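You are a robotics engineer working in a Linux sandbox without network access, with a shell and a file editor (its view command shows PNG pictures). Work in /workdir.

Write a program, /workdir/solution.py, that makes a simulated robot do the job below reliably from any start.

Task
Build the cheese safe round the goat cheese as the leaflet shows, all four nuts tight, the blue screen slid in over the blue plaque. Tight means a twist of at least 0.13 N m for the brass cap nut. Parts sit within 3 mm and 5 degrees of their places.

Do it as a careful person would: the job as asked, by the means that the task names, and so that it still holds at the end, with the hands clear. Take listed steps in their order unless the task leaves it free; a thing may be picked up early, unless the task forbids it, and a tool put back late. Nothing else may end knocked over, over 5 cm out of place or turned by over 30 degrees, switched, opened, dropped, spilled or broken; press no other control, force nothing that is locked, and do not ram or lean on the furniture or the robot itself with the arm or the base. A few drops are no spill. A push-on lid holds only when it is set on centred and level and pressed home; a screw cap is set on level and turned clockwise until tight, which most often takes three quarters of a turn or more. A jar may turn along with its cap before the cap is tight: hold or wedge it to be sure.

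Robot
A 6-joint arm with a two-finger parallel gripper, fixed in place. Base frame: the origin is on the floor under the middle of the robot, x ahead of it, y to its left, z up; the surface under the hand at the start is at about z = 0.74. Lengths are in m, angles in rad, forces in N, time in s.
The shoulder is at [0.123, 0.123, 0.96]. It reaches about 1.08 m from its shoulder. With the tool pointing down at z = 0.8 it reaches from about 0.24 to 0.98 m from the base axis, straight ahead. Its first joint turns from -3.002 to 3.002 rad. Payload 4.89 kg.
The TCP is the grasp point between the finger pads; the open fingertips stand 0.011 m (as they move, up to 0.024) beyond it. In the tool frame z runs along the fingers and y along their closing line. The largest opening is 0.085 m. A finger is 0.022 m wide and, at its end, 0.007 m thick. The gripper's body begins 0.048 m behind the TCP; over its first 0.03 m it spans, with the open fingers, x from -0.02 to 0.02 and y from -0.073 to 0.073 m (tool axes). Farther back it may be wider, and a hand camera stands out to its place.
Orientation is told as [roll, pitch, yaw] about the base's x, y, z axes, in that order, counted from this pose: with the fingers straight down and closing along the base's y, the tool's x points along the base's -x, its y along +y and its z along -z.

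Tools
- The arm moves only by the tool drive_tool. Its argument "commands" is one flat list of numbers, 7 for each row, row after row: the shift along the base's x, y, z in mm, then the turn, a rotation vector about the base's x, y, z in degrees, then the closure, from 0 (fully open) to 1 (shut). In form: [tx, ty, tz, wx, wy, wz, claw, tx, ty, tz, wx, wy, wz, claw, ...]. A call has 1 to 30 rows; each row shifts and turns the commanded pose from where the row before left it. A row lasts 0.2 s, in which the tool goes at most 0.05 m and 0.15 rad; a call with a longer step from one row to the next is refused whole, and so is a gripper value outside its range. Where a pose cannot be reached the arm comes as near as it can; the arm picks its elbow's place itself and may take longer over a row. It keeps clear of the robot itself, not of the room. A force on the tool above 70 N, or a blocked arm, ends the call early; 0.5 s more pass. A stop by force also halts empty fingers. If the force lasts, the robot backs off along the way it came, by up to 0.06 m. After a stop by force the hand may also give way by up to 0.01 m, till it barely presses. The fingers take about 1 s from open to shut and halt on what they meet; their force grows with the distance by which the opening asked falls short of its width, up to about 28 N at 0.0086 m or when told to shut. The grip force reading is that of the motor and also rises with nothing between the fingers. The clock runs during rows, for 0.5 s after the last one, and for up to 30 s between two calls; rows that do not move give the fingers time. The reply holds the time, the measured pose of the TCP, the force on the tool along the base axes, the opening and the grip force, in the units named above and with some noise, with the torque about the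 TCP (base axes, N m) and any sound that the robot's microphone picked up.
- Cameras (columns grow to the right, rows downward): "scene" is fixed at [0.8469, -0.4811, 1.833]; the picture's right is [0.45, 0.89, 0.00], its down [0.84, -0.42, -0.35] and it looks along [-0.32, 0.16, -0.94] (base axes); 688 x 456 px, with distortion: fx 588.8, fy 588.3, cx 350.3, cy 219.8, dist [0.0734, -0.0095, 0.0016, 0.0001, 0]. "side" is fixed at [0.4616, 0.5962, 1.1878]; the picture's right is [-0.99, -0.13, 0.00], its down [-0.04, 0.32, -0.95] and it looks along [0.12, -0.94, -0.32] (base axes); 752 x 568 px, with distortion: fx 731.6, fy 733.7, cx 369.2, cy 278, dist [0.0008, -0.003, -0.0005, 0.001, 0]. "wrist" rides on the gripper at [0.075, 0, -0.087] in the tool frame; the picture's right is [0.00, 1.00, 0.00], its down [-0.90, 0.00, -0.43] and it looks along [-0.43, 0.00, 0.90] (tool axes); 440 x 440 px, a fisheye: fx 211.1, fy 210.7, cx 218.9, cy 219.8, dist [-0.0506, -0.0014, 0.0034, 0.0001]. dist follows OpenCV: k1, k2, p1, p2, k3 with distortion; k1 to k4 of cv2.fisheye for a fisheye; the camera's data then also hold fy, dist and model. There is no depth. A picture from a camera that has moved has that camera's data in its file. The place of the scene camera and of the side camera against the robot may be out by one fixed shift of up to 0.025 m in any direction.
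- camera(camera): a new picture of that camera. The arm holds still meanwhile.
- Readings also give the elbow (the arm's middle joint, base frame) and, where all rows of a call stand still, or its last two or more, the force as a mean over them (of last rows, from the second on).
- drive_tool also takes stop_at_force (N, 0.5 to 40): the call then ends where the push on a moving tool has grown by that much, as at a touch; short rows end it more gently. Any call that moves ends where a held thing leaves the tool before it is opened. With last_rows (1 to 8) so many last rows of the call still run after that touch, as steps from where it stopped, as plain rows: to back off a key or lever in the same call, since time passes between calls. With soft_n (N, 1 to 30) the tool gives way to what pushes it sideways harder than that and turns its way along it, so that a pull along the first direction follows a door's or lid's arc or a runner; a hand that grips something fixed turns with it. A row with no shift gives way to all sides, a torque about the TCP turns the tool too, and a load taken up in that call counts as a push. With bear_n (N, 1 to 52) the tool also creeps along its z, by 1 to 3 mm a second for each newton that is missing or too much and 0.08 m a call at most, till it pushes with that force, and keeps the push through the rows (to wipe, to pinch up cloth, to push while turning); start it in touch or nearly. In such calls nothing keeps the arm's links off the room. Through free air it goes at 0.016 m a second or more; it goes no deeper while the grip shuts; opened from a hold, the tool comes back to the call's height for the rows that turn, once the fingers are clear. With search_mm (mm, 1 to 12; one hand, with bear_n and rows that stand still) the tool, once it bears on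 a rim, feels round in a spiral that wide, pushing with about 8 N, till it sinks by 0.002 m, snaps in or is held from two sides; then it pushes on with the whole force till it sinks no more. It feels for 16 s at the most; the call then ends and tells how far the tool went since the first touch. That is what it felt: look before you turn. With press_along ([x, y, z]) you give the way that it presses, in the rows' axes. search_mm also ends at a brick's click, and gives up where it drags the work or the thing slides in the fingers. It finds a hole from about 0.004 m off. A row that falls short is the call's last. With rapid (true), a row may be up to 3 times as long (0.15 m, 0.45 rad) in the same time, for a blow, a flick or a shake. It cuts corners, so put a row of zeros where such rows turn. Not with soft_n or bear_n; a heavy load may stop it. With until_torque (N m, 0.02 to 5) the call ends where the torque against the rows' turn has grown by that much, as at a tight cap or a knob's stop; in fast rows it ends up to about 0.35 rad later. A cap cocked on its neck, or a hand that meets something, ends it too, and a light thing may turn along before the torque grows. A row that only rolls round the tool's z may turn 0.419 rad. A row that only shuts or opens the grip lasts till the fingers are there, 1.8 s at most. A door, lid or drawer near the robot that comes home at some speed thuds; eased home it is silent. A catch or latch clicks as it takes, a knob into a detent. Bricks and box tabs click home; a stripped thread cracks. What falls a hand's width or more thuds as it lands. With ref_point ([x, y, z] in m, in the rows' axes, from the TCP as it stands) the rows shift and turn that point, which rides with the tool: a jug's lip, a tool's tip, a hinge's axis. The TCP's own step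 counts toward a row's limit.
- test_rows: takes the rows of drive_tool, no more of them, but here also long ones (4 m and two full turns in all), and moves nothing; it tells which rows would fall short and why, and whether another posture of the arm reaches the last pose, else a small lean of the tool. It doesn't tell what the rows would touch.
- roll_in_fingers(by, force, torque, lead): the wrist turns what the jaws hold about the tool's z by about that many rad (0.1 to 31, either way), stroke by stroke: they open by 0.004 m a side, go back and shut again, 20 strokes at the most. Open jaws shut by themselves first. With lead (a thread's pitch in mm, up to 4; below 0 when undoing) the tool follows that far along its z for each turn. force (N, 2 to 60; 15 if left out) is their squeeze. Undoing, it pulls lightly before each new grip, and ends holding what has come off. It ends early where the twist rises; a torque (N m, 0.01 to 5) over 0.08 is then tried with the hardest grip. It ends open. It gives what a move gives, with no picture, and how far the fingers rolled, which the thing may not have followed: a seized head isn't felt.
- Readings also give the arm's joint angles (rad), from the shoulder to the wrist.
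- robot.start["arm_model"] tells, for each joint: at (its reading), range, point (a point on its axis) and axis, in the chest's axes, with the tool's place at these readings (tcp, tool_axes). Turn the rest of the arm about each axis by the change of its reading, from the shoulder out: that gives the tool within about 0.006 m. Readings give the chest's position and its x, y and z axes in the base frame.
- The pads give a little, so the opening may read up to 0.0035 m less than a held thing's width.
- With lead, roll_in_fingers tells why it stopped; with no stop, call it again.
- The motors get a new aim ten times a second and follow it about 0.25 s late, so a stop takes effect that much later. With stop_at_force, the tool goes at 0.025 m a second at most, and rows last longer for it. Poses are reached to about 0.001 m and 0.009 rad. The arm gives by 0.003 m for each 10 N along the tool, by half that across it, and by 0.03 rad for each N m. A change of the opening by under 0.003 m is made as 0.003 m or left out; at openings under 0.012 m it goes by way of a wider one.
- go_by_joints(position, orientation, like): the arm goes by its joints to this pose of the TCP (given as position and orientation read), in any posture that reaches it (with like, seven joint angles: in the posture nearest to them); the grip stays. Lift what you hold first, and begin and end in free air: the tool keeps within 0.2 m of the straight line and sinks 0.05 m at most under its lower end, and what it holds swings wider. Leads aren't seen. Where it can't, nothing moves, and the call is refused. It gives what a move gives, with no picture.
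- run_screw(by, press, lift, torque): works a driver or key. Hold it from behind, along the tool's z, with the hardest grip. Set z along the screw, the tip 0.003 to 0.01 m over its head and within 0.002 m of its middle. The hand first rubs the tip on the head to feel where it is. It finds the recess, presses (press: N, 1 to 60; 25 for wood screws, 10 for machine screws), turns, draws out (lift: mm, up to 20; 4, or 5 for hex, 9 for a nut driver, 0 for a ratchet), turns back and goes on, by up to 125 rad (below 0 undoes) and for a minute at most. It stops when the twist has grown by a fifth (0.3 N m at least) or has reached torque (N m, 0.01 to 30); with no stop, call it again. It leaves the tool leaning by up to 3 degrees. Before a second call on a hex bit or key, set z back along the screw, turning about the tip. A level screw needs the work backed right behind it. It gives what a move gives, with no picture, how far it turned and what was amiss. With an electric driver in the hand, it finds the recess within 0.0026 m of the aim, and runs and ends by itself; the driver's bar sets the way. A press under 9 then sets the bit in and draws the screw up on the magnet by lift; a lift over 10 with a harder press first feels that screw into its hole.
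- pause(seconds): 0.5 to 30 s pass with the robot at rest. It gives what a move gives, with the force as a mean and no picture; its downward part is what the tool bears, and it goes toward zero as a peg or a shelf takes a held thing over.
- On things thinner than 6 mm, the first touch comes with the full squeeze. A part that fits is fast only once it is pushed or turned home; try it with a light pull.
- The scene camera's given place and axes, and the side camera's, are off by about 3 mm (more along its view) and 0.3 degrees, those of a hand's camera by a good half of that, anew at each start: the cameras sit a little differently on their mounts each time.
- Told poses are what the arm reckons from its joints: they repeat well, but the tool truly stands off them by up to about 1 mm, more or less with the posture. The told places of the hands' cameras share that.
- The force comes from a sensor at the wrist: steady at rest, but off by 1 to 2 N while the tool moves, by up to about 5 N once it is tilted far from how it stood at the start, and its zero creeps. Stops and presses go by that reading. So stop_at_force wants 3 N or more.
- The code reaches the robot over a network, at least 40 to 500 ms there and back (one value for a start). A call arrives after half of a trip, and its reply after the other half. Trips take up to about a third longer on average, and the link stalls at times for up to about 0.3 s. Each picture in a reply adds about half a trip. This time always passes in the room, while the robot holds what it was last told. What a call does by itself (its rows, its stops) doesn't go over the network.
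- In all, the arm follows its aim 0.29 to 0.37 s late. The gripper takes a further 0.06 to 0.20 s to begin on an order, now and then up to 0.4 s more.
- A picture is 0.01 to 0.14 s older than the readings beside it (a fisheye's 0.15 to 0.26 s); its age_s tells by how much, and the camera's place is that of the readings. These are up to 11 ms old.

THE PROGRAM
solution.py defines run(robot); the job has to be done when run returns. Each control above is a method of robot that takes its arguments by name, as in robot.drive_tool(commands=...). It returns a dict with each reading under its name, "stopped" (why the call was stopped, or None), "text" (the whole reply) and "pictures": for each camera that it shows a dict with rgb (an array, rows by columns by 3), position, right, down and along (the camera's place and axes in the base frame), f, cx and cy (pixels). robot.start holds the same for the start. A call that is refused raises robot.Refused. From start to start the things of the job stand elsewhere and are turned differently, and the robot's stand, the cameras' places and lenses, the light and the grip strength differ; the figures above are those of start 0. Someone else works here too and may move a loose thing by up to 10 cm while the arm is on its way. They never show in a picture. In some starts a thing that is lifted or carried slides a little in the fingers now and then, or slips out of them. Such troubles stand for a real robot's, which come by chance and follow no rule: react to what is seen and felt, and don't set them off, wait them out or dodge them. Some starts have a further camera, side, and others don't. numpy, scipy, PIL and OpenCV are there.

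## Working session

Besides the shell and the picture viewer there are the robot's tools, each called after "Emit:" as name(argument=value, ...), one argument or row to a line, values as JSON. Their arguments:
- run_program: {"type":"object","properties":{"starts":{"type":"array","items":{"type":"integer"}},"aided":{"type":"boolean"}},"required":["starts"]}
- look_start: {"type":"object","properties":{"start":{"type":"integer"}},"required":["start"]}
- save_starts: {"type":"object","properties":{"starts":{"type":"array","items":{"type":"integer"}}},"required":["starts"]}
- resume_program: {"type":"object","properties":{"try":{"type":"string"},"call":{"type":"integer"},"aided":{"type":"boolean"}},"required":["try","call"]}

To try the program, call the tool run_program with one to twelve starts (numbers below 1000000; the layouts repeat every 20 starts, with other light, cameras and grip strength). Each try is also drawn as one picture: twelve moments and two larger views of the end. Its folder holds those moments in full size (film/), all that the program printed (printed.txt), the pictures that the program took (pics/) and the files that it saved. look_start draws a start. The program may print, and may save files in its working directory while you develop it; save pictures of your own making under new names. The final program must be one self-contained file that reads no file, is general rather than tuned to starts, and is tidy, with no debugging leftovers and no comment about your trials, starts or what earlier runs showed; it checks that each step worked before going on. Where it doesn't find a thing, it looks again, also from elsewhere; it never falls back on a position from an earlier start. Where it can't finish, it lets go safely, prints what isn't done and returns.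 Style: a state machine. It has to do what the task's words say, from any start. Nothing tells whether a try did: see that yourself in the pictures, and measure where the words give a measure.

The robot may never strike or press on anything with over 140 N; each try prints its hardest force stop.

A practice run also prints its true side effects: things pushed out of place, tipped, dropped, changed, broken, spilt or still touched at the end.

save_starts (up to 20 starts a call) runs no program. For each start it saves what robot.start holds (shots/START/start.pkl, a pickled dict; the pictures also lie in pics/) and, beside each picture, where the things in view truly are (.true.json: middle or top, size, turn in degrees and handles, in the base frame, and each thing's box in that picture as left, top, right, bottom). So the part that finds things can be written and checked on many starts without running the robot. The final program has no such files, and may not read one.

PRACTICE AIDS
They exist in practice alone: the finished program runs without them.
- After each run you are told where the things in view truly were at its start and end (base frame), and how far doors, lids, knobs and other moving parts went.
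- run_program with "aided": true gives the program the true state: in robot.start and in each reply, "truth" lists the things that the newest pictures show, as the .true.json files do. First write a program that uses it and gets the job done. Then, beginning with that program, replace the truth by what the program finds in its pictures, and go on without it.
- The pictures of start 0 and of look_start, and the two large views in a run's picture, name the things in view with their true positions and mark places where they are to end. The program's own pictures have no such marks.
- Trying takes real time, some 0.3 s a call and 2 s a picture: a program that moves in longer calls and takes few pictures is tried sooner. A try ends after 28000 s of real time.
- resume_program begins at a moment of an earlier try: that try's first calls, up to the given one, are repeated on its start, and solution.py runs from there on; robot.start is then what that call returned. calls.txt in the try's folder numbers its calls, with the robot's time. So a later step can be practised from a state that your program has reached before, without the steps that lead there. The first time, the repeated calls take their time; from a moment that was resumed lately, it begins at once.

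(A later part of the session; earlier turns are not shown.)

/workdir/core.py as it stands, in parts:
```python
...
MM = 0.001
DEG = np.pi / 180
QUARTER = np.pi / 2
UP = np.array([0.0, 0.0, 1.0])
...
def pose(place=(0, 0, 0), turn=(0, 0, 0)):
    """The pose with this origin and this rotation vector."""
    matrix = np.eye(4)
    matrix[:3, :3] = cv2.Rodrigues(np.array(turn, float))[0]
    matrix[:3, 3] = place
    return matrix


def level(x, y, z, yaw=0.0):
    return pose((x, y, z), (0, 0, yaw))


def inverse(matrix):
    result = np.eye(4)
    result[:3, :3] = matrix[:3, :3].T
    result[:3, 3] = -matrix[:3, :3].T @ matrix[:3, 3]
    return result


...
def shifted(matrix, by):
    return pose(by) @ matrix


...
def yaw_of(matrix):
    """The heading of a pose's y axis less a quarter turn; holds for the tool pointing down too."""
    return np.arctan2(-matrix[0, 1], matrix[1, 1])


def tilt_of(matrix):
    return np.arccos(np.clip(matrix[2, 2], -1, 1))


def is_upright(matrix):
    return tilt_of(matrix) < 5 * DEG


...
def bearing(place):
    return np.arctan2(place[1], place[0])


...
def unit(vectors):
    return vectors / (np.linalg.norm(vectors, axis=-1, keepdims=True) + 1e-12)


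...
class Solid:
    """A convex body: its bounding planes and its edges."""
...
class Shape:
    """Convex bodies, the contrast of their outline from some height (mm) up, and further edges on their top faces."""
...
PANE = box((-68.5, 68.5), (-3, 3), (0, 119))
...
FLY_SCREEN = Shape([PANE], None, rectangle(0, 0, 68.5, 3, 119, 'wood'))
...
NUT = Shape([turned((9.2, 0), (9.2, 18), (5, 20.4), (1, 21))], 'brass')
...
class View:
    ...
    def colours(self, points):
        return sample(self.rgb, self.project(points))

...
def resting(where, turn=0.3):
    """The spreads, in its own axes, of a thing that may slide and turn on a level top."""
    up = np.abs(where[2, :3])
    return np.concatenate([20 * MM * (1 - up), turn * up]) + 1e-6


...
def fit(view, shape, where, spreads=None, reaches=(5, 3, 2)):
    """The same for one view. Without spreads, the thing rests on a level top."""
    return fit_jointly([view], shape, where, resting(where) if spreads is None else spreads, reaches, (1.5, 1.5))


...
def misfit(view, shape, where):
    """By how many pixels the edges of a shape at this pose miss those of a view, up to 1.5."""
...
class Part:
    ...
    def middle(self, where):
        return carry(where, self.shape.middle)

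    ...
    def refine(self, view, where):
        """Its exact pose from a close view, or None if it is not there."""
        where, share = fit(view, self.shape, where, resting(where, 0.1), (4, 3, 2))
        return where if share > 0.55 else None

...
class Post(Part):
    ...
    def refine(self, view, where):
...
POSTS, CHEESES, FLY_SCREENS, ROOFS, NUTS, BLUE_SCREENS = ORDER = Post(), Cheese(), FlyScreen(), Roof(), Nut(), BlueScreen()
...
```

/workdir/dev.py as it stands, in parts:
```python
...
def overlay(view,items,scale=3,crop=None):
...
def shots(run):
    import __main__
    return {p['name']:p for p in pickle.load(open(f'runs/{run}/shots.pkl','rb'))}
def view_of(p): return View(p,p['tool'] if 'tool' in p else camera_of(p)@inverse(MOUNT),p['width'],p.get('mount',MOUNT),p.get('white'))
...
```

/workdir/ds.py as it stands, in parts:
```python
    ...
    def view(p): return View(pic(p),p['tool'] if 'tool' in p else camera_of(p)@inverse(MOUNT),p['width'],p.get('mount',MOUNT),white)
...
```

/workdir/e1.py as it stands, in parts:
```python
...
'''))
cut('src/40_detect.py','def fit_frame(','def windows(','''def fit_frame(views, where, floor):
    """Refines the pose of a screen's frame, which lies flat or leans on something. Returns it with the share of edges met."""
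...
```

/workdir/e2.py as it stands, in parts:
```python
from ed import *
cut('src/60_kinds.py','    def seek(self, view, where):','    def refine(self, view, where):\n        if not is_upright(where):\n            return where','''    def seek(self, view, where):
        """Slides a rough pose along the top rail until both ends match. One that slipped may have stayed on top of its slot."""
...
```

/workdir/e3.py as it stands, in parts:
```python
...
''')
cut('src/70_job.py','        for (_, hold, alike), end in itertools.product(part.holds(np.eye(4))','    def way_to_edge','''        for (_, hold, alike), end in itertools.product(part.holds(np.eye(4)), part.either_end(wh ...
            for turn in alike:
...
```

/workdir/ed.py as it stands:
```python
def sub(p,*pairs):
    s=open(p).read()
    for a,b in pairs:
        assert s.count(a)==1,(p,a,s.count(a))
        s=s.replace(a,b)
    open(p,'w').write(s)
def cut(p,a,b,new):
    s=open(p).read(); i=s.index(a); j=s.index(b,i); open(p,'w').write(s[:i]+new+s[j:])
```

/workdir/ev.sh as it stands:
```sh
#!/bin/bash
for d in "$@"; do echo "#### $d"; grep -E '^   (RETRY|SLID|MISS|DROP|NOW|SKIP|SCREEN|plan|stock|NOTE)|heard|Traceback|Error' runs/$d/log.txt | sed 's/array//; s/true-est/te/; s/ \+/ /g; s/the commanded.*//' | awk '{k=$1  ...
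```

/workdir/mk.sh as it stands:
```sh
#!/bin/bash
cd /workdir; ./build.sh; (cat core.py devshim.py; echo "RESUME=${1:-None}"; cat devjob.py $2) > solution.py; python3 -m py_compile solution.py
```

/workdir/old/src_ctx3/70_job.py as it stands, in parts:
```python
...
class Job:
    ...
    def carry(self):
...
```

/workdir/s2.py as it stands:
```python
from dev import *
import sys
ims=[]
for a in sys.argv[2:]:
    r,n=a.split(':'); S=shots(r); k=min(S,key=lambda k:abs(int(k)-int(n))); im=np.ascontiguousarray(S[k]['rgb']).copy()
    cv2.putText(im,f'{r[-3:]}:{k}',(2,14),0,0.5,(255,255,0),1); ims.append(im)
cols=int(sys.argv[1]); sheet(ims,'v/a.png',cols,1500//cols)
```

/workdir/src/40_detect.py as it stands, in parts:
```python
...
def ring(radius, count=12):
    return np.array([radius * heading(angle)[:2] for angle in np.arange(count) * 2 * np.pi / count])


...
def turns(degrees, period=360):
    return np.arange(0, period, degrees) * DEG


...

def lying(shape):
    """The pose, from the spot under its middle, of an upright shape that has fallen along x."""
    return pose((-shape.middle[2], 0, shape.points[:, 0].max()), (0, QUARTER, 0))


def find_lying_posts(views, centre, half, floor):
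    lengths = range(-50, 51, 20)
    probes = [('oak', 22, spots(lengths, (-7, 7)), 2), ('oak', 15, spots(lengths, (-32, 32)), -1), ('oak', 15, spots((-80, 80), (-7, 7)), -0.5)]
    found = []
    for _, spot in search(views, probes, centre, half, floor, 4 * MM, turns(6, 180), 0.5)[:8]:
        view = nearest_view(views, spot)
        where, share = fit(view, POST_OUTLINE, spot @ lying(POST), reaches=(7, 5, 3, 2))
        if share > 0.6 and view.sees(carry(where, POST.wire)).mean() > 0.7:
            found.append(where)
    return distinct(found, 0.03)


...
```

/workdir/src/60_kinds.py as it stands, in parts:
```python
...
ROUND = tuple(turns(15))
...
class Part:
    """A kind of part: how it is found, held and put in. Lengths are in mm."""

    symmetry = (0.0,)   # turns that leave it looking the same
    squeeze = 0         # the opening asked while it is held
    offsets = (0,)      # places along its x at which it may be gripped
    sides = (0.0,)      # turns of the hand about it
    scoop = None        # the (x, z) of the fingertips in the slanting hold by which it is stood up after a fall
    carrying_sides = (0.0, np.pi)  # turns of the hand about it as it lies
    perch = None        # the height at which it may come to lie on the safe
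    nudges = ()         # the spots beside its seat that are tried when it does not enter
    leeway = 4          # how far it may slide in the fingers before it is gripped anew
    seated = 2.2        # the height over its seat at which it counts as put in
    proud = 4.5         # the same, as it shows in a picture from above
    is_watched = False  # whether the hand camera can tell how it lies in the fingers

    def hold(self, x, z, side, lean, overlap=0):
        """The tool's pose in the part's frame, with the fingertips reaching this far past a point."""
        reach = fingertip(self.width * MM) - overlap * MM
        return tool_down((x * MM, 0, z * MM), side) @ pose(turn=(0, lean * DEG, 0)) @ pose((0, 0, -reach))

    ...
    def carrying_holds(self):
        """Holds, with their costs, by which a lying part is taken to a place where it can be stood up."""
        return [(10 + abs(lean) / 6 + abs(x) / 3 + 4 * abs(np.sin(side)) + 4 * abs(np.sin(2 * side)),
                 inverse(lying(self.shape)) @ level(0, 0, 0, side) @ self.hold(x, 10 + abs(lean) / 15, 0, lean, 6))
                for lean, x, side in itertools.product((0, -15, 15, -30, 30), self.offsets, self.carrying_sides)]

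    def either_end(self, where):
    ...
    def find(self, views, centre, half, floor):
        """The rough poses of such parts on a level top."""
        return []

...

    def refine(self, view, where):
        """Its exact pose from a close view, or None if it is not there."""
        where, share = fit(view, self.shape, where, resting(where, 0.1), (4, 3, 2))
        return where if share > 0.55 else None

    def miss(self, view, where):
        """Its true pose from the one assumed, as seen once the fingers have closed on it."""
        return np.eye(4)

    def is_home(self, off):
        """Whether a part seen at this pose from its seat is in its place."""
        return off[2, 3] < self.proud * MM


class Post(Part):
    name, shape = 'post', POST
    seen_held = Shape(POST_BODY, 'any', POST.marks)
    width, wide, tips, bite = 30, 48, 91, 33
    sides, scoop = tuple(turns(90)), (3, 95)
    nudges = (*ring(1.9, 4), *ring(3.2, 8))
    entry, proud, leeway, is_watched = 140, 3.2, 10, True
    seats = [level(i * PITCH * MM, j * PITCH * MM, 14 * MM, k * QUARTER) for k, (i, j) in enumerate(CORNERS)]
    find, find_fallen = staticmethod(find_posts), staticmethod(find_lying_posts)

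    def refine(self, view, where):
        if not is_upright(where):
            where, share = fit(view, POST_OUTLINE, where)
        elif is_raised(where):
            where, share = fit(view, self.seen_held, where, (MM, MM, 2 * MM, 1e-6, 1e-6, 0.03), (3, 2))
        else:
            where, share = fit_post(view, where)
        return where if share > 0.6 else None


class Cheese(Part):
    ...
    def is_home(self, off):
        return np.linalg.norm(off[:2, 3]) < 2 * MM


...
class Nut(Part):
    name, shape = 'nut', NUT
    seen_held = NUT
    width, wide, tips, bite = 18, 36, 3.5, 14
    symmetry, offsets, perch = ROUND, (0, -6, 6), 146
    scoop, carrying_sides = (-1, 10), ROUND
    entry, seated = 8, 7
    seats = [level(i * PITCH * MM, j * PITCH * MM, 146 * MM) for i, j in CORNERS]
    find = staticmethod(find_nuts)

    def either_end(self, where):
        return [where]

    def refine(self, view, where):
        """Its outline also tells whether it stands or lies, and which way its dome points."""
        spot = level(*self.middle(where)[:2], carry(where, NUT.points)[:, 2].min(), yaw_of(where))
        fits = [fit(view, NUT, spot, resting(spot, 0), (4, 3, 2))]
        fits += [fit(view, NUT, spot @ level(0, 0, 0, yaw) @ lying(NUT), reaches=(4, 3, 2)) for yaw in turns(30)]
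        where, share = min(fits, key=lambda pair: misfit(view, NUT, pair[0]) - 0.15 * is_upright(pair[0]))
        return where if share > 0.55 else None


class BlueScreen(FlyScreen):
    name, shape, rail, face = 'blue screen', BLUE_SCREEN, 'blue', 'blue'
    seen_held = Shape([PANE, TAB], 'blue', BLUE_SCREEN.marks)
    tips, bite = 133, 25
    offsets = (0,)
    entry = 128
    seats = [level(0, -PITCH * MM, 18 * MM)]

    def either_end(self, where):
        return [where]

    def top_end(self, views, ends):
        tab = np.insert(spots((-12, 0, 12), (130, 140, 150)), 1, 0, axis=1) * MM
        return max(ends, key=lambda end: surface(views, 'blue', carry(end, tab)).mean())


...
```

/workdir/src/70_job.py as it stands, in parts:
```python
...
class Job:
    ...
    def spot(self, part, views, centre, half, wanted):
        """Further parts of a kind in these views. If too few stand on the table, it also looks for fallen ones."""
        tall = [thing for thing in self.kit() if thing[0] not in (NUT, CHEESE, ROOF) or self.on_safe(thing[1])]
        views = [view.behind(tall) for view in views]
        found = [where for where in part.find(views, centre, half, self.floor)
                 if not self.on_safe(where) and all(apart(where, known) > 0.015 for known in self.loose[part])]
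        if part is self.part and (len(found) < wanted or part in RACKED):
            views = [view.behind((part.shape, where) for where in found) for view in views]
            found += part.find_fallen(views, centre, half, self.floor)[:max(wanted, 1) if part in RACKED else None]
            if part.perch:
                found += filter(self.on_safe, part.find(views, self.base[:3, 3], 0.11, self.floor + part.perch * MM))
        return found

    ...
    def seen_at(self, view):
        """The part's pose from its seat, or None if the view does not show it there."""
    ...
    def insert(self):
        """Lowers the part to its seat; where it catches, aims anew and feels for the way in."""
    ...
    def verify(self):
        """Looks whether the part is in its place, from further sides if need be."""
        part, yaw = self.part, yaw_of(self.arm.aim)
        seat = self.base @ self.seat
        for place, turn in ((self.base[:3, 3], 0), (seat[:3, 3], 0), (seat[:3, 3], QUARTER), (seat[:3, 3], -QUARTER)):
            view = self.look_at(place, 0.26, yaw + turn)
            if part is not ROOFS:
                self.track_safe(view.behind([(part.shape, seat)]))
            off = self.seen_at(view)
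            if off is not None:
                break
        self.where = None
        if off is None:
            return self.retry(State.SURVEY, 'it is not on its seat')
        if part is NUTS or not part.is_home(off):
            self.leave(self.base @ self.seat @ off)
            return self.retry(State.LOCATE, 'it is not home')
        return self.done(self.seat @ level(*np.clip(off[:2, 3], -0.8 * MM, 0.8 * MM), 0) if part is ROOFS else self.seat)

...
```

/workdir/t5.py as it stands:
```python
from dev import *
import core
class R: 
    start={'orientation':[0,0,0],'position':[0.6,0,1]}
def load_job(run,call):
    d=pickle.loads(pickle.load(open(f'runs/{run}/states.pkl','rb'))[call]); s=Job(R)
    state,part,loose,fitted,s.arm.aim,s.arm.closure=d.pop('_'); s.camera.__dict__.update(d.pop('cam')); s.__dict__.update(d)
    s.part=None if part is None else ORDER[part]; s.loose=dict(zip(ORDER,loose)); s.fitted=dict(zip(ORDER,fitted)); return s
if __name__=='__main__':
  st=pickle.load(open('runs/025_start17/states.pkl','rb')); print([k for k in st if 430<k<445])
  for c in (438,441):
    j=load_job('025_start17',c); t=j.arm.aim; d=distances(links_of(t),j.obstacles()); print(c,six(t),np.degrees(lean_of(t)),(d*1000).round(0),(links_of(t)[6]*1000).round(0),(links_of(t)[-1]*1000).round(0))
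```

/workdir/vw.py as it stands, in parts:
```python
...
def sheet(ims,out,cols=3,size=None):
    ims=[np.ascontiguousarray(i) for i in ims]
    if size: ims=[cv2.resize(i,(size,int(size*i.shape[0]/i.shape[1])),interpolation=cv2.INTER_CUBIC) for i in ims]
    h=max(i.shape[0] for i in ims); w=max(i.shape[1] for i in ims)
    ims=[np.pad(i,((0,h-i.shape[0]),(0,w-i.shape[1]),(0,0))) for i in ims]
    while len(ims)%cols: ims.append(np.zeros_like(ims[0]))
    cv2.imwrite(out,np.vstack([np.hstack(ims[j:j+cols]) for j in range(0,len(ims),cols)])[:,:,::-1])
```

```bash
cd /workdir; W=140 ./ev.sh 044_start301 | head -32; W=140 ./ev.sh 044_start305 | head -16; W=140 ./ev.sh 044_start307 | head -22; for s in 300 301 302 303 304 306 307 308 309 310 311; do echo -n "$s:$(awk '/^== SHIFT/{f=1;next} /^==/{f=0} f&&/touch/{n++} END{print n}' runs/044_start$s/log.txt) "; done
```

```text
#### 044_start301
 stock [4, 1, 3, 1, 4, 1] True
 plan fly screen hold x -46 lean -12 None
 RETRY fly screen VERIFY -> LOCATE #245 it is not home
 SCREEN OFF #254 [-2.33 0.36 7.15] 0
 SCREEN OFF #256 [-2.46 0.52 6.56] 0
 RETRY fly screen ALIGN -> PARK #258 it has slid in the fingers
 RETRY fly screen VERIFY -> LOCATE #280 it is not home
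 SCREEN OFF #289 [-2.69 0.4 6.77] 0
 SCREEN OFF #291 [-2.53 0.12 6.86] 0
 RETRY fly screen ALIGN -> PARK #293 it has slid in the fingers
 RETRY fly screen VERIFY -> LOCATE #314 it is not home
 SCREEN OFF #323 [-16.05 0.11 5.3 ] 0
 SCREEN OFF #325 [-15.9 -0.04 5.94] 0
 RETRY fly screen ALIGN -> PARK #327 it has slid in the fingers
 RETRY fly screen VERIFY -> LOCATE #348 it is not home
 RETRY fly screen APPROACH -> LOCATE #352 it has moved
 SCREEN OFF #361 [-3.48 0.16 7.82] 0
 SCREEN OFF #363 [-3.07 0.03 7.71] 0
 RETRY fly screen ALIGN -> PARK #365 it has slid in the fingers
 RETRY fly screen VERIFY -> LOCATE #387 it is not home
 RETRY fly screen APPROACH -> LOCATE #391 it has moved
 SCREEN OFF #400 [-26.88 0.1 5.03] 0
 SCREEN OFF #402 [-27.94 0.36 4.63] 0
 RETRY fly screen ALIGN -> PARK #404 it has slid in the fingers
 RETRY fly screen VERIFY -> LOCATE #426 it is not home
 SCREEN OFF #435 [-3.06 0.49 9.07] 0
 SCREEN OFF #437 [-3.43 0.07 8.95] 0
 RETRY fly screen ALIGN -> PARK #439 it has slid in the fingers
 RETRY fly screen VERIFY -> LOCATE #460 it is not home
 SCREEN OFF #469 [-2.94 0.13 4.32] 0
 SCREEN OFF #471 [-2.7 0.13 4.96] 0
#### 044_start305
 stock [4, 1, 3, 1, 4, 1] True
 #92 drive 25 z 1051.0 F [-0.4, 0.0, -0.6] w 0.0 20.6 heard: thud | stopped in row 22: the held thing left the tool; 
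 RETRY post ALIGN -> RECOVER #92 stopped in row 22: the held thing left the tool; 
 DROP post from [ 437.68 -379.97 196.74] origin [ 883.49 -215.07] base [ 507.64 -386.96] t 8.0
 NOW []
 RETRY post LOCATE -> SURVEY #99 it is not where it was
 stock [2, 1, 3, 1, 4, 1] True
 RETRY post LOCATE -> SURVEY #143 it is not where it was
 stock [0, 1, 3, 1, 4, 1] True
 RETRY post CHOOSE -> SURVEY #166 none is seen
 stock [0, 1, 3, 1, 4, 1] True
 RETRY post CHOOSE -> SURVEY #189 none is seen
 SKIP post
 RETRY cheese ALIGN -> PARK #202 it has slid in the fingers
 RETRY cheese ALIGN -> PARK #221 it has slid in the fingers
#### 044_start307
 stock [4, 1, 3, 1, 4, 1] True
 RETRY post ALIGN -> RECOVER #121 stopped in row 4: the held thing left the tool; 
 DROP post from [ 618.03 -620.44 128.17] origin [ 617.75 -620.57] base [ 490.93 -485.89] t 5.1
 NOW [([0.618, -0.62, 0.802], 0)]
 #136 drive 25 z 1051.3 F [-0.3, 0.1, 0.2] w 0.0 26.7 heard: thud | stopped in row 11: the held thing left the tool; 
 RETRY post ALIGN -> RECOVER #136 stopped in row 11: the held thing left the tool; 
 DROP post from [ 601.95 -583.34 197.82] origin [ 617.49 -620.27] base [ 491.34 -485.84] t 6.3
 NOW [([0.565, -0.642, 0.755], 90)]
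 RETRY post APPROACH -> SURVEY #143 the hand cannot get at it
 stock [1, 1, 3, 1, 4, 1] True
 RETRY post APPROACH -> SURVEY #151 the hand cannot get at it
 stock [0, 1, 3, 1, 4, 1] True
 RETRY post CHOOSE -> SURVEY #173 none is seen
 stock [1, 1, 3, 1, 4, 1] True
 RETRY post APPROACH -> SURVEY #198 the hand cannot get at it
 stock [1, 1, 3, 1, 4, 1] True
 RETRY post APPROACH -> SURVEY #222 the hand cannot get at it
 stock [1, 1, 3, 1, 4, 1] True
 RETRY post APPROACH -> SURVEY #246 the hand cannot get at it
 stock [1, 1, 3, 1, 4, 1] True
 RETRY post APPROACH -> SURVEY #270 the hand cannot get at it
300:1 301:1 302:1 303:1 304:1 306:1 307:1 308:1 309:1 310:1 311:1 
```

```bash
cd /workdir && sed -n '/== SLIDE_IN:fly screen call 23/,/#258/p' runs/044_start301/log.txt | grep -v "^  #2[45][0-9] drive\|track" | cut -c1-170 | head -24; grep "seen fly" runs/044_start301/log.txt | cut -c1-150; grep -n -A3 "RETRY nut LIFT" runs/044_start304/log.txt | head -3; python3 s2.py 3 044_start301:245 044_start305:99 044_start307:143
```

```text
== SLIDE_IN:fly screen call 237 t 574
  #238 drive 24 3.5 z 978.6 F [-0.2, -0.9, 0.2] w 5.9 42.3 
  #239 drive 30 3.5 z 891.8 F [-0.2, -1.0, -1.1] w 5.9 42.3 
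   lower fly screen 0.3
== RELEASE:fly screen call 241 t 593
== VERIFY:fly screen call 243 t 597
   seen fly screen #245 [0.68, 0.71, 0.68, 0.52] (-0.2 -0.3 7.7 | 0 -0 -9) true [-0.44 -0.42  1.01]
   RETRY fly screen VERIFY -> LOCATE #245 it is not home
== LOCATE:fly screen call 245 t 600
== APPROACH:fly screen call 247 t 602
== GRASP:fly screen call 250 t 608
== LIFT:fly screen call 252 t 610
   SCREEN OFF #254 [-2.33  0.36  7.15] 0
== ALIGN:fly screen call 254 t 613
   SCREEN OFF #256 [-2.46  0.52  6.56] 0
   seen fly screen #184 [0.88, 0.88, 0.53, 0.57] (0.0 0.2 0.3 | -0 0 -1) true [ 0.12 -0.23  1.01]
   seen fly screen #207 [0.96, 0.95, 0.55, 0.47] (-0.0 -0.3 0.7 | 0 -0 -4) true [ 0.37 -0.82  1.01]
   seen fly screen #245 [0.68, 0.71, 0.68, 0.52] (-0.2 -0.3 7.7 | 0 -0 -9) true [-0.44 -0.42  1.01]
   seen fly screen #280 [0.63, 0.71, 0.69, 0.58] (-0.1 0.0 7.8 | -0 -0 -10) true [ 1.38 -0.58  1.01]
   seen fly screen #314 [0.76, 0.74, 0.71, 0.43] (-0.0 -0.5 6.2 | 0 -0 -7) true [0.65 0.04 1.01]
   seen fly screen #348 [0.77, 0.8, 0.75, 0.52] (-0.1 0.0 7.9 | -0 -0 -8) true [0.95 0.71 1.01]
   seen fly screen #387 [0.68, 0.65, 0.61, 0.55] (-0.1 -0.7 6.0 | 0 -0 -10) true [0.28 0.02 1.01]
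   seen fly screen #426 [0.55, 0.71, 0.74, 0.52] (-0.0 0.5 9.5 | -0 -0 -8) true [-0.13  0.23  1.01]
   seen fly screen #460 [0.76, 0.71, 0.67, 0.46] (-0.1 -0.7 5.4 | 0 -0 -11) true [-0.58 -0.44  1.01]
   seen fly screen #484 [0.76, 0.76, 0.74, 0.52] (-0.0 -0.8 6.2 | 0 -0 -8) true [1.93 0.22 1.01]
   seen fly screen #507 [0.72, 0.69, 0.69, 0.52] (-0.1 -0.6 6.3 | 0 -0 -8) true [ 2.36 -0.58  1.01]
   seen fly screen #538 [0.81, 0.72, 0.64, 0.45] (-0.0 -0.1 0.7 | 0 -0 -2) true [1.58 0.19 1.01]
419:   RETRY nut LIFT -> PARK #329 it has to be gripped anew
420-== PARK:nut call 329 t 784
421-  #330 drive 30 z 970.0 F [0.6, -0.2, -0.7] w 25.2 42.6 
```

```bash
cd /workdir && cat > t37.py <<'E'
from t5 import *
p=shots('044_start301')['245']; v=view_of(p); seat=p['base']@p['seat']
a=overlay(v,[(FLY_SCREEN.__class__([PANE],'any',FLY_SCREENS.seen_held.marks),seat)],3,25)
b=np.ascontiguousarray(shots('044_start305')['99']['rgb']); c=np.ascontiguousarray(shots('044_start307')['143']['rgb'])
sheet([a,b,c],'v/a.png',3,480)
E
python3 t37.py
```

```text
(no output)
```

View /workdir/v/a.png

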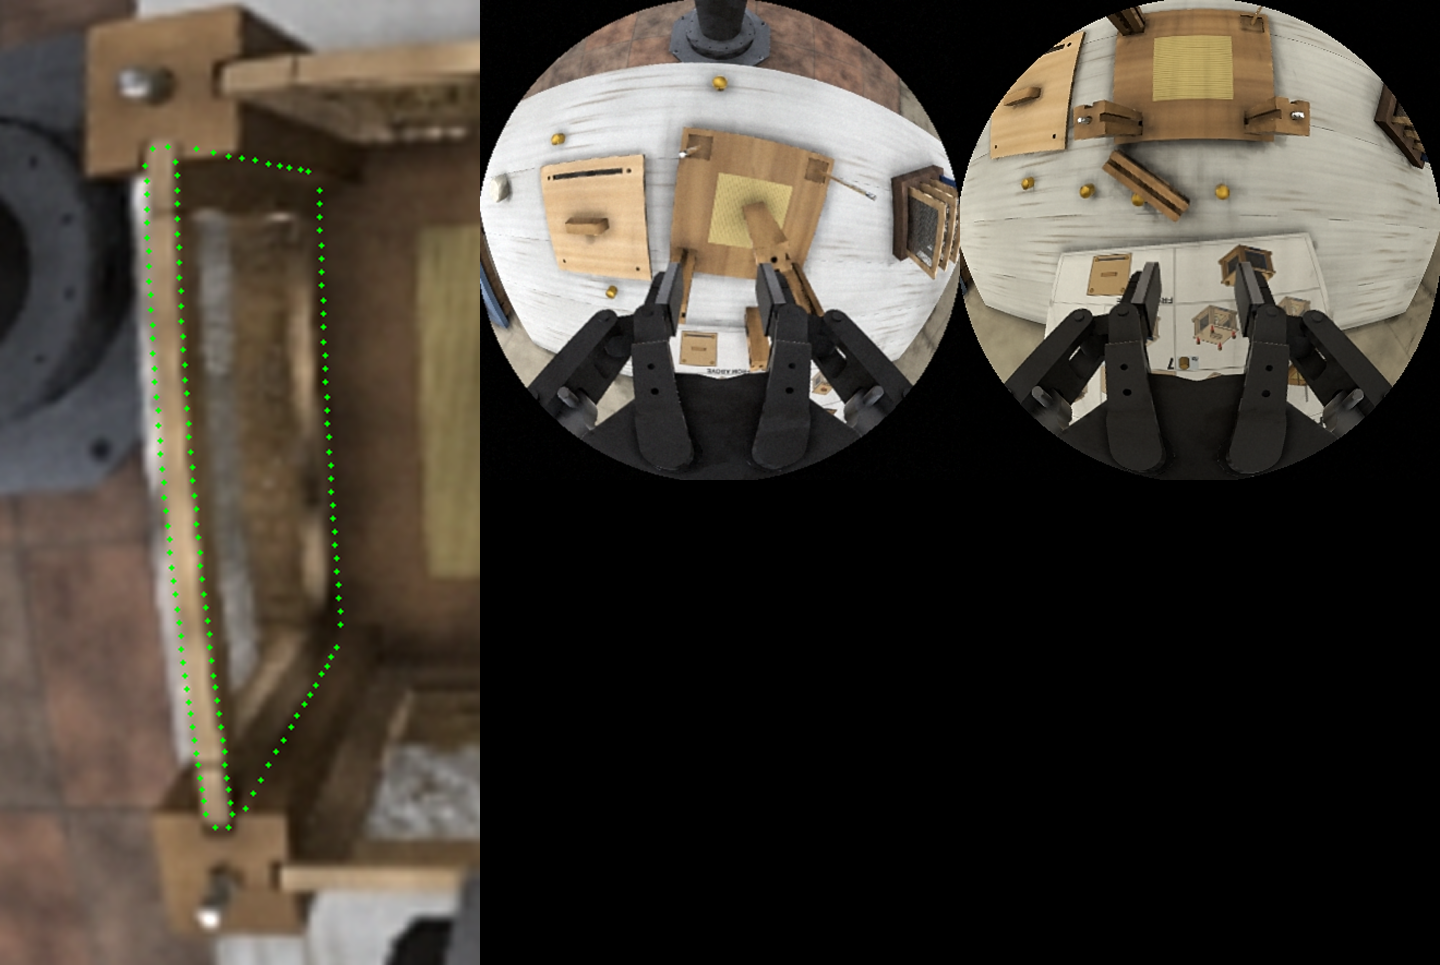

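```bash
cd /workdir && sed -n 421,445p runs/044_start304/log.txt | grep -v "^==" | cut -c1-130; cat > t38.py <<'E'
from t5 import *
S=[p for p in shots('044_start304').values() if 333<int(p['name'])<352]; ims=[]
for p in S:
    v=view_of(p); w=p['where'] if p['where'] is not None else p['loose'][4][0]
    f=NUTS.refine(v,w); x=min((x for x in p['read']['truth'] if 'nut' in x['name']),key=lambda x:np.linalg.norm(x['centre']-NUTS.middle(w)))
    print(p['name'],p['tag'],'tilt %.0f'%np.degrees(tilt_of(w)),None if f is None else ('%.0f'%np.degrees(tilt_of(f)),'%.0f'%np.degrees(bearing(f[:3,2])),((x['centre']-NUTS.middle(f))*1000).round(1)),x['tilt'],x['yaw'],x['centre'][2])
    if f is not None: ims.append(overlay(v,[(NUT,f)],6,12))
sheet(ims[:6],'v/a.png',6,220)
E
python3 t38.py
```

```text
  #330 drive 30 z 970.0 F [0.6, -0.2, -0.7] w 25.2 42.6 
  #331 drive 24 z 803.6 F [0.7, 1.3, 1.1] w 25.2 42.7 
   MISS nut PARK #332 (0.0 -0.0 0.0 | 0 0 0) True true-est (array([ 3.74,  0.41, -5.43]), 148)
  #333 drive 6 z 787.0 F [0.7, 1.2, 1.0] w 25.2 42.5 
  #334 drive 18 4 z 766.9 F [0.6, 1.1, 1.5] w 25.2 42.7 stopped in row 17: touch
  #335 drive 3 z 766.9 F [0.65, 1.01, 1.25] w 36.7 0.0 
  #336 drive 7 z 807.4 F [0.6, 1.0, 0.7] w 36.7 0.1 
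  #337 drive 26 z 963.2 F [-0.3, 0.3, -0.3] w 36.7 0.0 
   plan nut hold x -19 lean 90 None
  #339 drive 30 z 811.1 F [-0.2, 0.1, 0.2] w 36.7 0.1 
  #340 drive 2 z 801.3 F [-0.5, 0.0, 0.1] w 36.7 0.0 
   RETRY nut APPROACH -> APPROACH #341 it is not as it seemed
  #342 drive 30 z 809.8 F [-0.2, 0.1, 0.2] w 36.7 0.1 
  #343 drive 2 z 800.9 F [-0.2, 0.0, 0.0] w 36.7 0.1 
   RETRY nut APPROACH -> APPROACH #344 it is not as it seemed
   plan nut hold x -19 lean -75 None
  #345 drive 25 z 801.5 F [-0.4, 0.2, 0.3] w 36.7 0.0 
   RETRY nut APPROACH -> APPROACH #346 it is not as it seemed
  #347 drive 25 z 800.6 F [-0.2, 0.2, 0.4] w 36.7 0.0 
   RETRY nut APPROACH -> APPROACH #348 it is not as it seemed
338 LOCATE:nut tilt 90 ('0', '63', array([-3.3,  1.4,  1.3])) 148 36.0 0.751
341 APPROACH:nut tilt 90 ('0', '-77', array([-2.2, -0. ,  1.3])) 148 36.0 0.751
344 APPROACH:nut tilt 0 ('90', '-54', array([-1.7,  4. ,  2.6])) 148 36.0 0.751
346 APPROACH:nut tilt 90 ('0', '49', array([-3.7,  1.9,  1.3])) 148 36.0 0.751
348 APPROACH:nut tilt 0 ('90', '-53', array([-2. ,  3.5,  2.6])) 148 36.0 0.751
350 APPROACH:nut tilt 90 ('0', '23', array([-3.4,  1.8,  1.3])) 148 36.0 0.751
```

View /workdir/v/a.png

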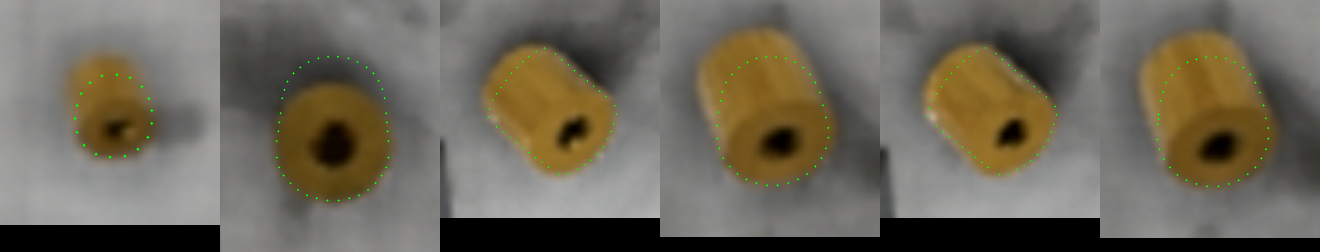

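```bash
cd /workdir && cat > e4.py <<'E'
from ed import *
cut('src/40_detect.py','def lying(shape):','def find_lying_posts','''def lying(shape, tilt=QUARTER):
    """The pose, from the spot under its middle, of an upright shape that has fallen along x."""
    turned_over = pose(turn=(0, tilt, 0)) @ pose(-shape.middle)
    return shifted(turned_over, -UP * carry(turned_over, shape.points)[:, 2].min())


''')
cut('src/60_kinds.py','''    def refine(self, view, where):
        """Its outline also tells''','class BlueScreen','''    def refine(self, view, where):
        """Its outline and its hole also tell whether it stands, lies or rests on its dome, and which way it points."""
        def doubt(option):
            is_hole_shown = unit(carry(inverse(option), view.eye))[2] < -0.45
            light = view.colours(carry(option, np.insert(np.vstack([ring(0.7, 4), ring(6, 8)]), 2, 0, axis=1) * MM)).mean(axis=1)
            is_hole_seen = light[:4].mean() < 0.7 * light[4:].min()
            return misfit(view, NUT, option) - 0.15 * is_upright(option) + is_hole_shown * (0.2 - 0.6 * is_hole_seen)

        spot = level(*self.middle(where)[:2], carry(where, NUT.points)[:, 2].min(), yaw_of(where))
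        fits = [fit(view, NUT, spot, resting(spot, 0), (4, 3, 2))]
        for tilt, yaw in itertools.product((90 * DEG, 149 * DEG, 172 * DEG), turns(30)):
            posture, axis = lying(NUT, tilt), (np.sin(tilt), 0, -np.cos(tilt))
            where, share = fit(view, NUT_BY_TILT[tilt], spot @ level(0, 0, 0, yaw), reaches=(4, 3, 2))
            fits.append((where @ posture, share))
        where, share = min(fits, key=lambda pair: doubt(pair[0]))
        return where if share > 0.55 else None


''')
sub('src/60_kinds.py',('''        for tilt, yaw in itertools.product((90 * DEG, 149 * DEG, 172 * DEG), turns(30)):
            posture, axis = lying(NUT, tilt), (np.sin(tilt), 0, -np.cos(tilt))
            where, share = fit(view, NUT_BY_TILT[tilt], spot @ level(0, 0, 0, yaw), reaches=(4, 3, 2))
            fits.append((where @ posture, share))
''','''        for posture in (lying(NUT, tilt * DEG) for tilt in (90, 149, 172)):
            shape = Shape([Solid(carry(posture, NUT.points))], 'brass')
            turned_fits = [fit(view, shape, spot @ level(0, 0, 0, yaw), reaches=(4, 3, 2)) for yaw in turns(30)]
            fits += [(where @ posture, share) for where, share in turned_fits]
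'''),
('''    carrying_sides = (0.0, np.pi)  # turns of the hand about it as it lies
''','''    carrying_offsets, carrying_sides = (0,), (0.0, np.pi)  # the same two as it lies
'''),
('''    scoop = None        # the (x, z) of the fingertips in the slanting hold by which it is stood up after a fall
''',''),
('''    perch = None  ''','''    scoop = None        # the (x, z) of the fingertips in the slanting hold by which it is stood up after a fall
    perch = None  '''),
('''        return [(10 + abs(lean) / 6 + abs(x) / 3 + 4 * abs(np.sin(side)) + 4 * abs(np.sin(2 * side)),
                 inverse(lying(self.shape)) @ level(0, 0, 0, side) @ self.hold(x, 10 + abs(lean) / 15, 0, lean, 6))
                for lean, x, side in itertools.product((0, -15, 15, -30, 30), self.offsets, self.carrying_sides)]
''','''        return [(10 + abs(lean) / 6 + abs(x) / self.width * 5 + 4 * abs(np.sin(side)) + 4 * abs(np.sin(2 * side)),
                 inverse(lying(self.shape)) @ level(0, 0, 0, side) @ self.hold(x, self.width / 2 + 1 + abs(lean) / 12, 0, lean, 6))
                for lean, x, side in itertools.product((0, -15, 15, -30, 30, -45, 45), self.carrying_offsets, self.carrying_sides)]
'''),
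('''    sides, scoop = tuple(turns(90)), (3, 95)
''','''    sides, carrying_offsets = tuple(turns(90)), (0, -16, 16, -32, 32, -48, 48)
    scoop, perch = (3, 95), 18
'''),
('''    scoop, carrying_sides = (-1, 10), ROUND
''','''    scoop, carrying_offsets, carrying_sides = (-1, 10), offsets, ROUND
'''))
sub('src/70_job.py',
('''                found += filter(self.on_safe, part.find(views, self.base[:3, 3], 0.11, self.floor + part.perch * MM))
''','''                found[:0] = filter(self.on_safe, part.find(views, self.base[:3, 3], 0.11, self.floor + part.perch * MM))
'''),
('''        seat = self.base @ self.seat
        for place, turn in''','''        seat, off = self.base @ self.seat, None
        for place, turn in'''),
('''            off = self.seen_at(view)
            if off is not None:
                break
''','''            seen = self.seen_at(view)
            off = off if seen is None else seen
            if off is not None and part.is_home(off):
                break
'''))
s=open('devshim.py').read()
if 'def print' not in s:
    open('devshim.py','a').write('''
_print=print
def print(*a,**k):
    if k or str(a[0]).startswith(('The cheese','Not done')): _print(*a,**k)
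''')
E
python3 e4.py && ./build.sh && cat > t39.py <<'E'
from t5 import *
import glob,os,collections
C=collections.Counter(); t0=time.time(); n=0
for r in sorted(glob.glob('runs/044*')+glob.glob('runs/032*')+glob.glob('runs/027_start10*')):
    if not os.path.exists(r+'/shots.pkl') or r.endswith('307'): continue
    k=0
    for p in shots(r[5:]).values():
        if p['tag'] not in('LOCATE:nut','APPROACH:nut'): continue
        w=p['where'] if p['tag'][0]=='A' else p['loose'][4][0]
        xs=[x for x in p['read']['truth'] if 'nut' in x['name'] and np.linalg.norm(x['centre']-NUTS.middle(w))<0.008]
        if not xs: continue
        x=xs[0]; k+=1
        if (x['tilt']<5 and k%3) or k>30: continue
        f=NUTS.refine(view_of(p),w); n+=1
        e=99 if f is None else np.linalg.norm(x['centre']-NUTS.middle(f))*1000
        C[p['tag'][:3],x['tilt'],None if f is None else round(np.degrees(tilt_of(f))),e<2]+=1
for k in sorted(C,key=str): print(k,C[k])
print((time.time()-t0)/n)
E
python3 t39.py
```

```text
('APP', 0, 0, np.False_) 4
('APP', 0, 0, np.True_) 25
('APP', 148, 149, np.False_) 4
('APP', 148, 149, np.True_) 23
('APP', 90, 0, np.True_) 2
('APP', 90, 90, np.False_) 5
('APP', 90, 90, np.True_) 22
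('LOC', 0, 0, np.False_) 2
('LOC', 0, 0, np.True_) 2
('LOC', 0, 172, np.False_) 4
('LOC', 0, 172, np.True_) 21
('LOC', 148, 149, np.True_) 1
('LOC', 90, 0, np.False_) 1
('LOC', 90, 0, np.True_) 4
('LOC', 90, 90, np.True_) 3
0.4496295258281677
```

```bash
cd /workdir && ls && wc -l src/*.py && cat t39.py
```

```text
__pycache__
build.sh
cal004.pkl
cam0.py
core.py
dev.py
devjob.py
devshim.py
ds.py
e1.py
e2.py
e3.py
e4.py
ed.py
ev.sh
g1.pkl
g1.py
g2.py
l1.py
l2.py
l3.py
l4.py
lg.sh
lib0.py
mk.sh
old
pics
runs
s1.py
s2.py
shots
solution.py
src
start0
t1.py
t10.py
t11.py
t12.py
t13.py
t14.py
t15.py
t16.py
t17.py
t18.py
t19.py
t2.py
t20.py
t21.py
t22.py
t23.py
t24.py
t25.py
t26.py
t27.py
t28.py
t29.py
t3.py
t30.py
t31.py
t32.py
t33.py
t34.py
t35.py
t36.py
t37.py
t38.py
t39.py
t4.py
t5.py
t6.py
t7.py
t8.py
t9.py
t_aim.py
t_b.py
t_c.py
t_cal.py
t_l.py
t_pl.py
t_r.py
t_s.py
t_s2.py
t_s3.py
tables.pkl
truth.py
v
vw.py
x1.py
x2.py
x3.py
x4.py
x5.py
x6.py
x7.py
x8.py
x_twist.py
   208 src/10_geometry.py
    77 src/20_parts.py
   384 src/30_vision.py
   323 src/40_detect.py
   272 src/50_arm.py
   237 src/60_kinds.py
   744 src/70_job.py
  2245 total
from t5 import *
import glob,os,collections
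C=collections.Counter(); t0=time.time(); n=0
for r in sorted(glob.glob('runs/044*')+glob.glob('runs/032*')+glob.glob('runs/027_start10*')):
    if not os.path.exists(r+'/shots.pkl') or r.endswith('307'): continue
    k=0
    for p in shots(r[5:]).values():
        if p['tag'] not in('LOCATE:nut','APPROACH:nut'): continue
        w=p['where'] if p['tag'][0]=='A' else p['loose'][4][0]
        xs=[x for x in p['read']['truth'] if 'nut' in x['name'] and np.linalg.norm(x['centre']-NUTS.middle(w))<0.008]
        if not xs: continue
        x=xs[0]; k+=1
        if (x['tilt']<5 and k%3) or k>30: continue
        f=NUTS.refine(view_of(p),w); n+=1
        e=99 if f is None else np.linalg.norm(x['centre']-NUTS.middle(f))*1000
        C[p['tag'][:3],x['tilt'],None if f is None else round(np.degrees(tilt_of(f))),e<2]+=1
for k in sorted(C,key=str): print(k,C[k])
print((time.time()-t0)/n)
```

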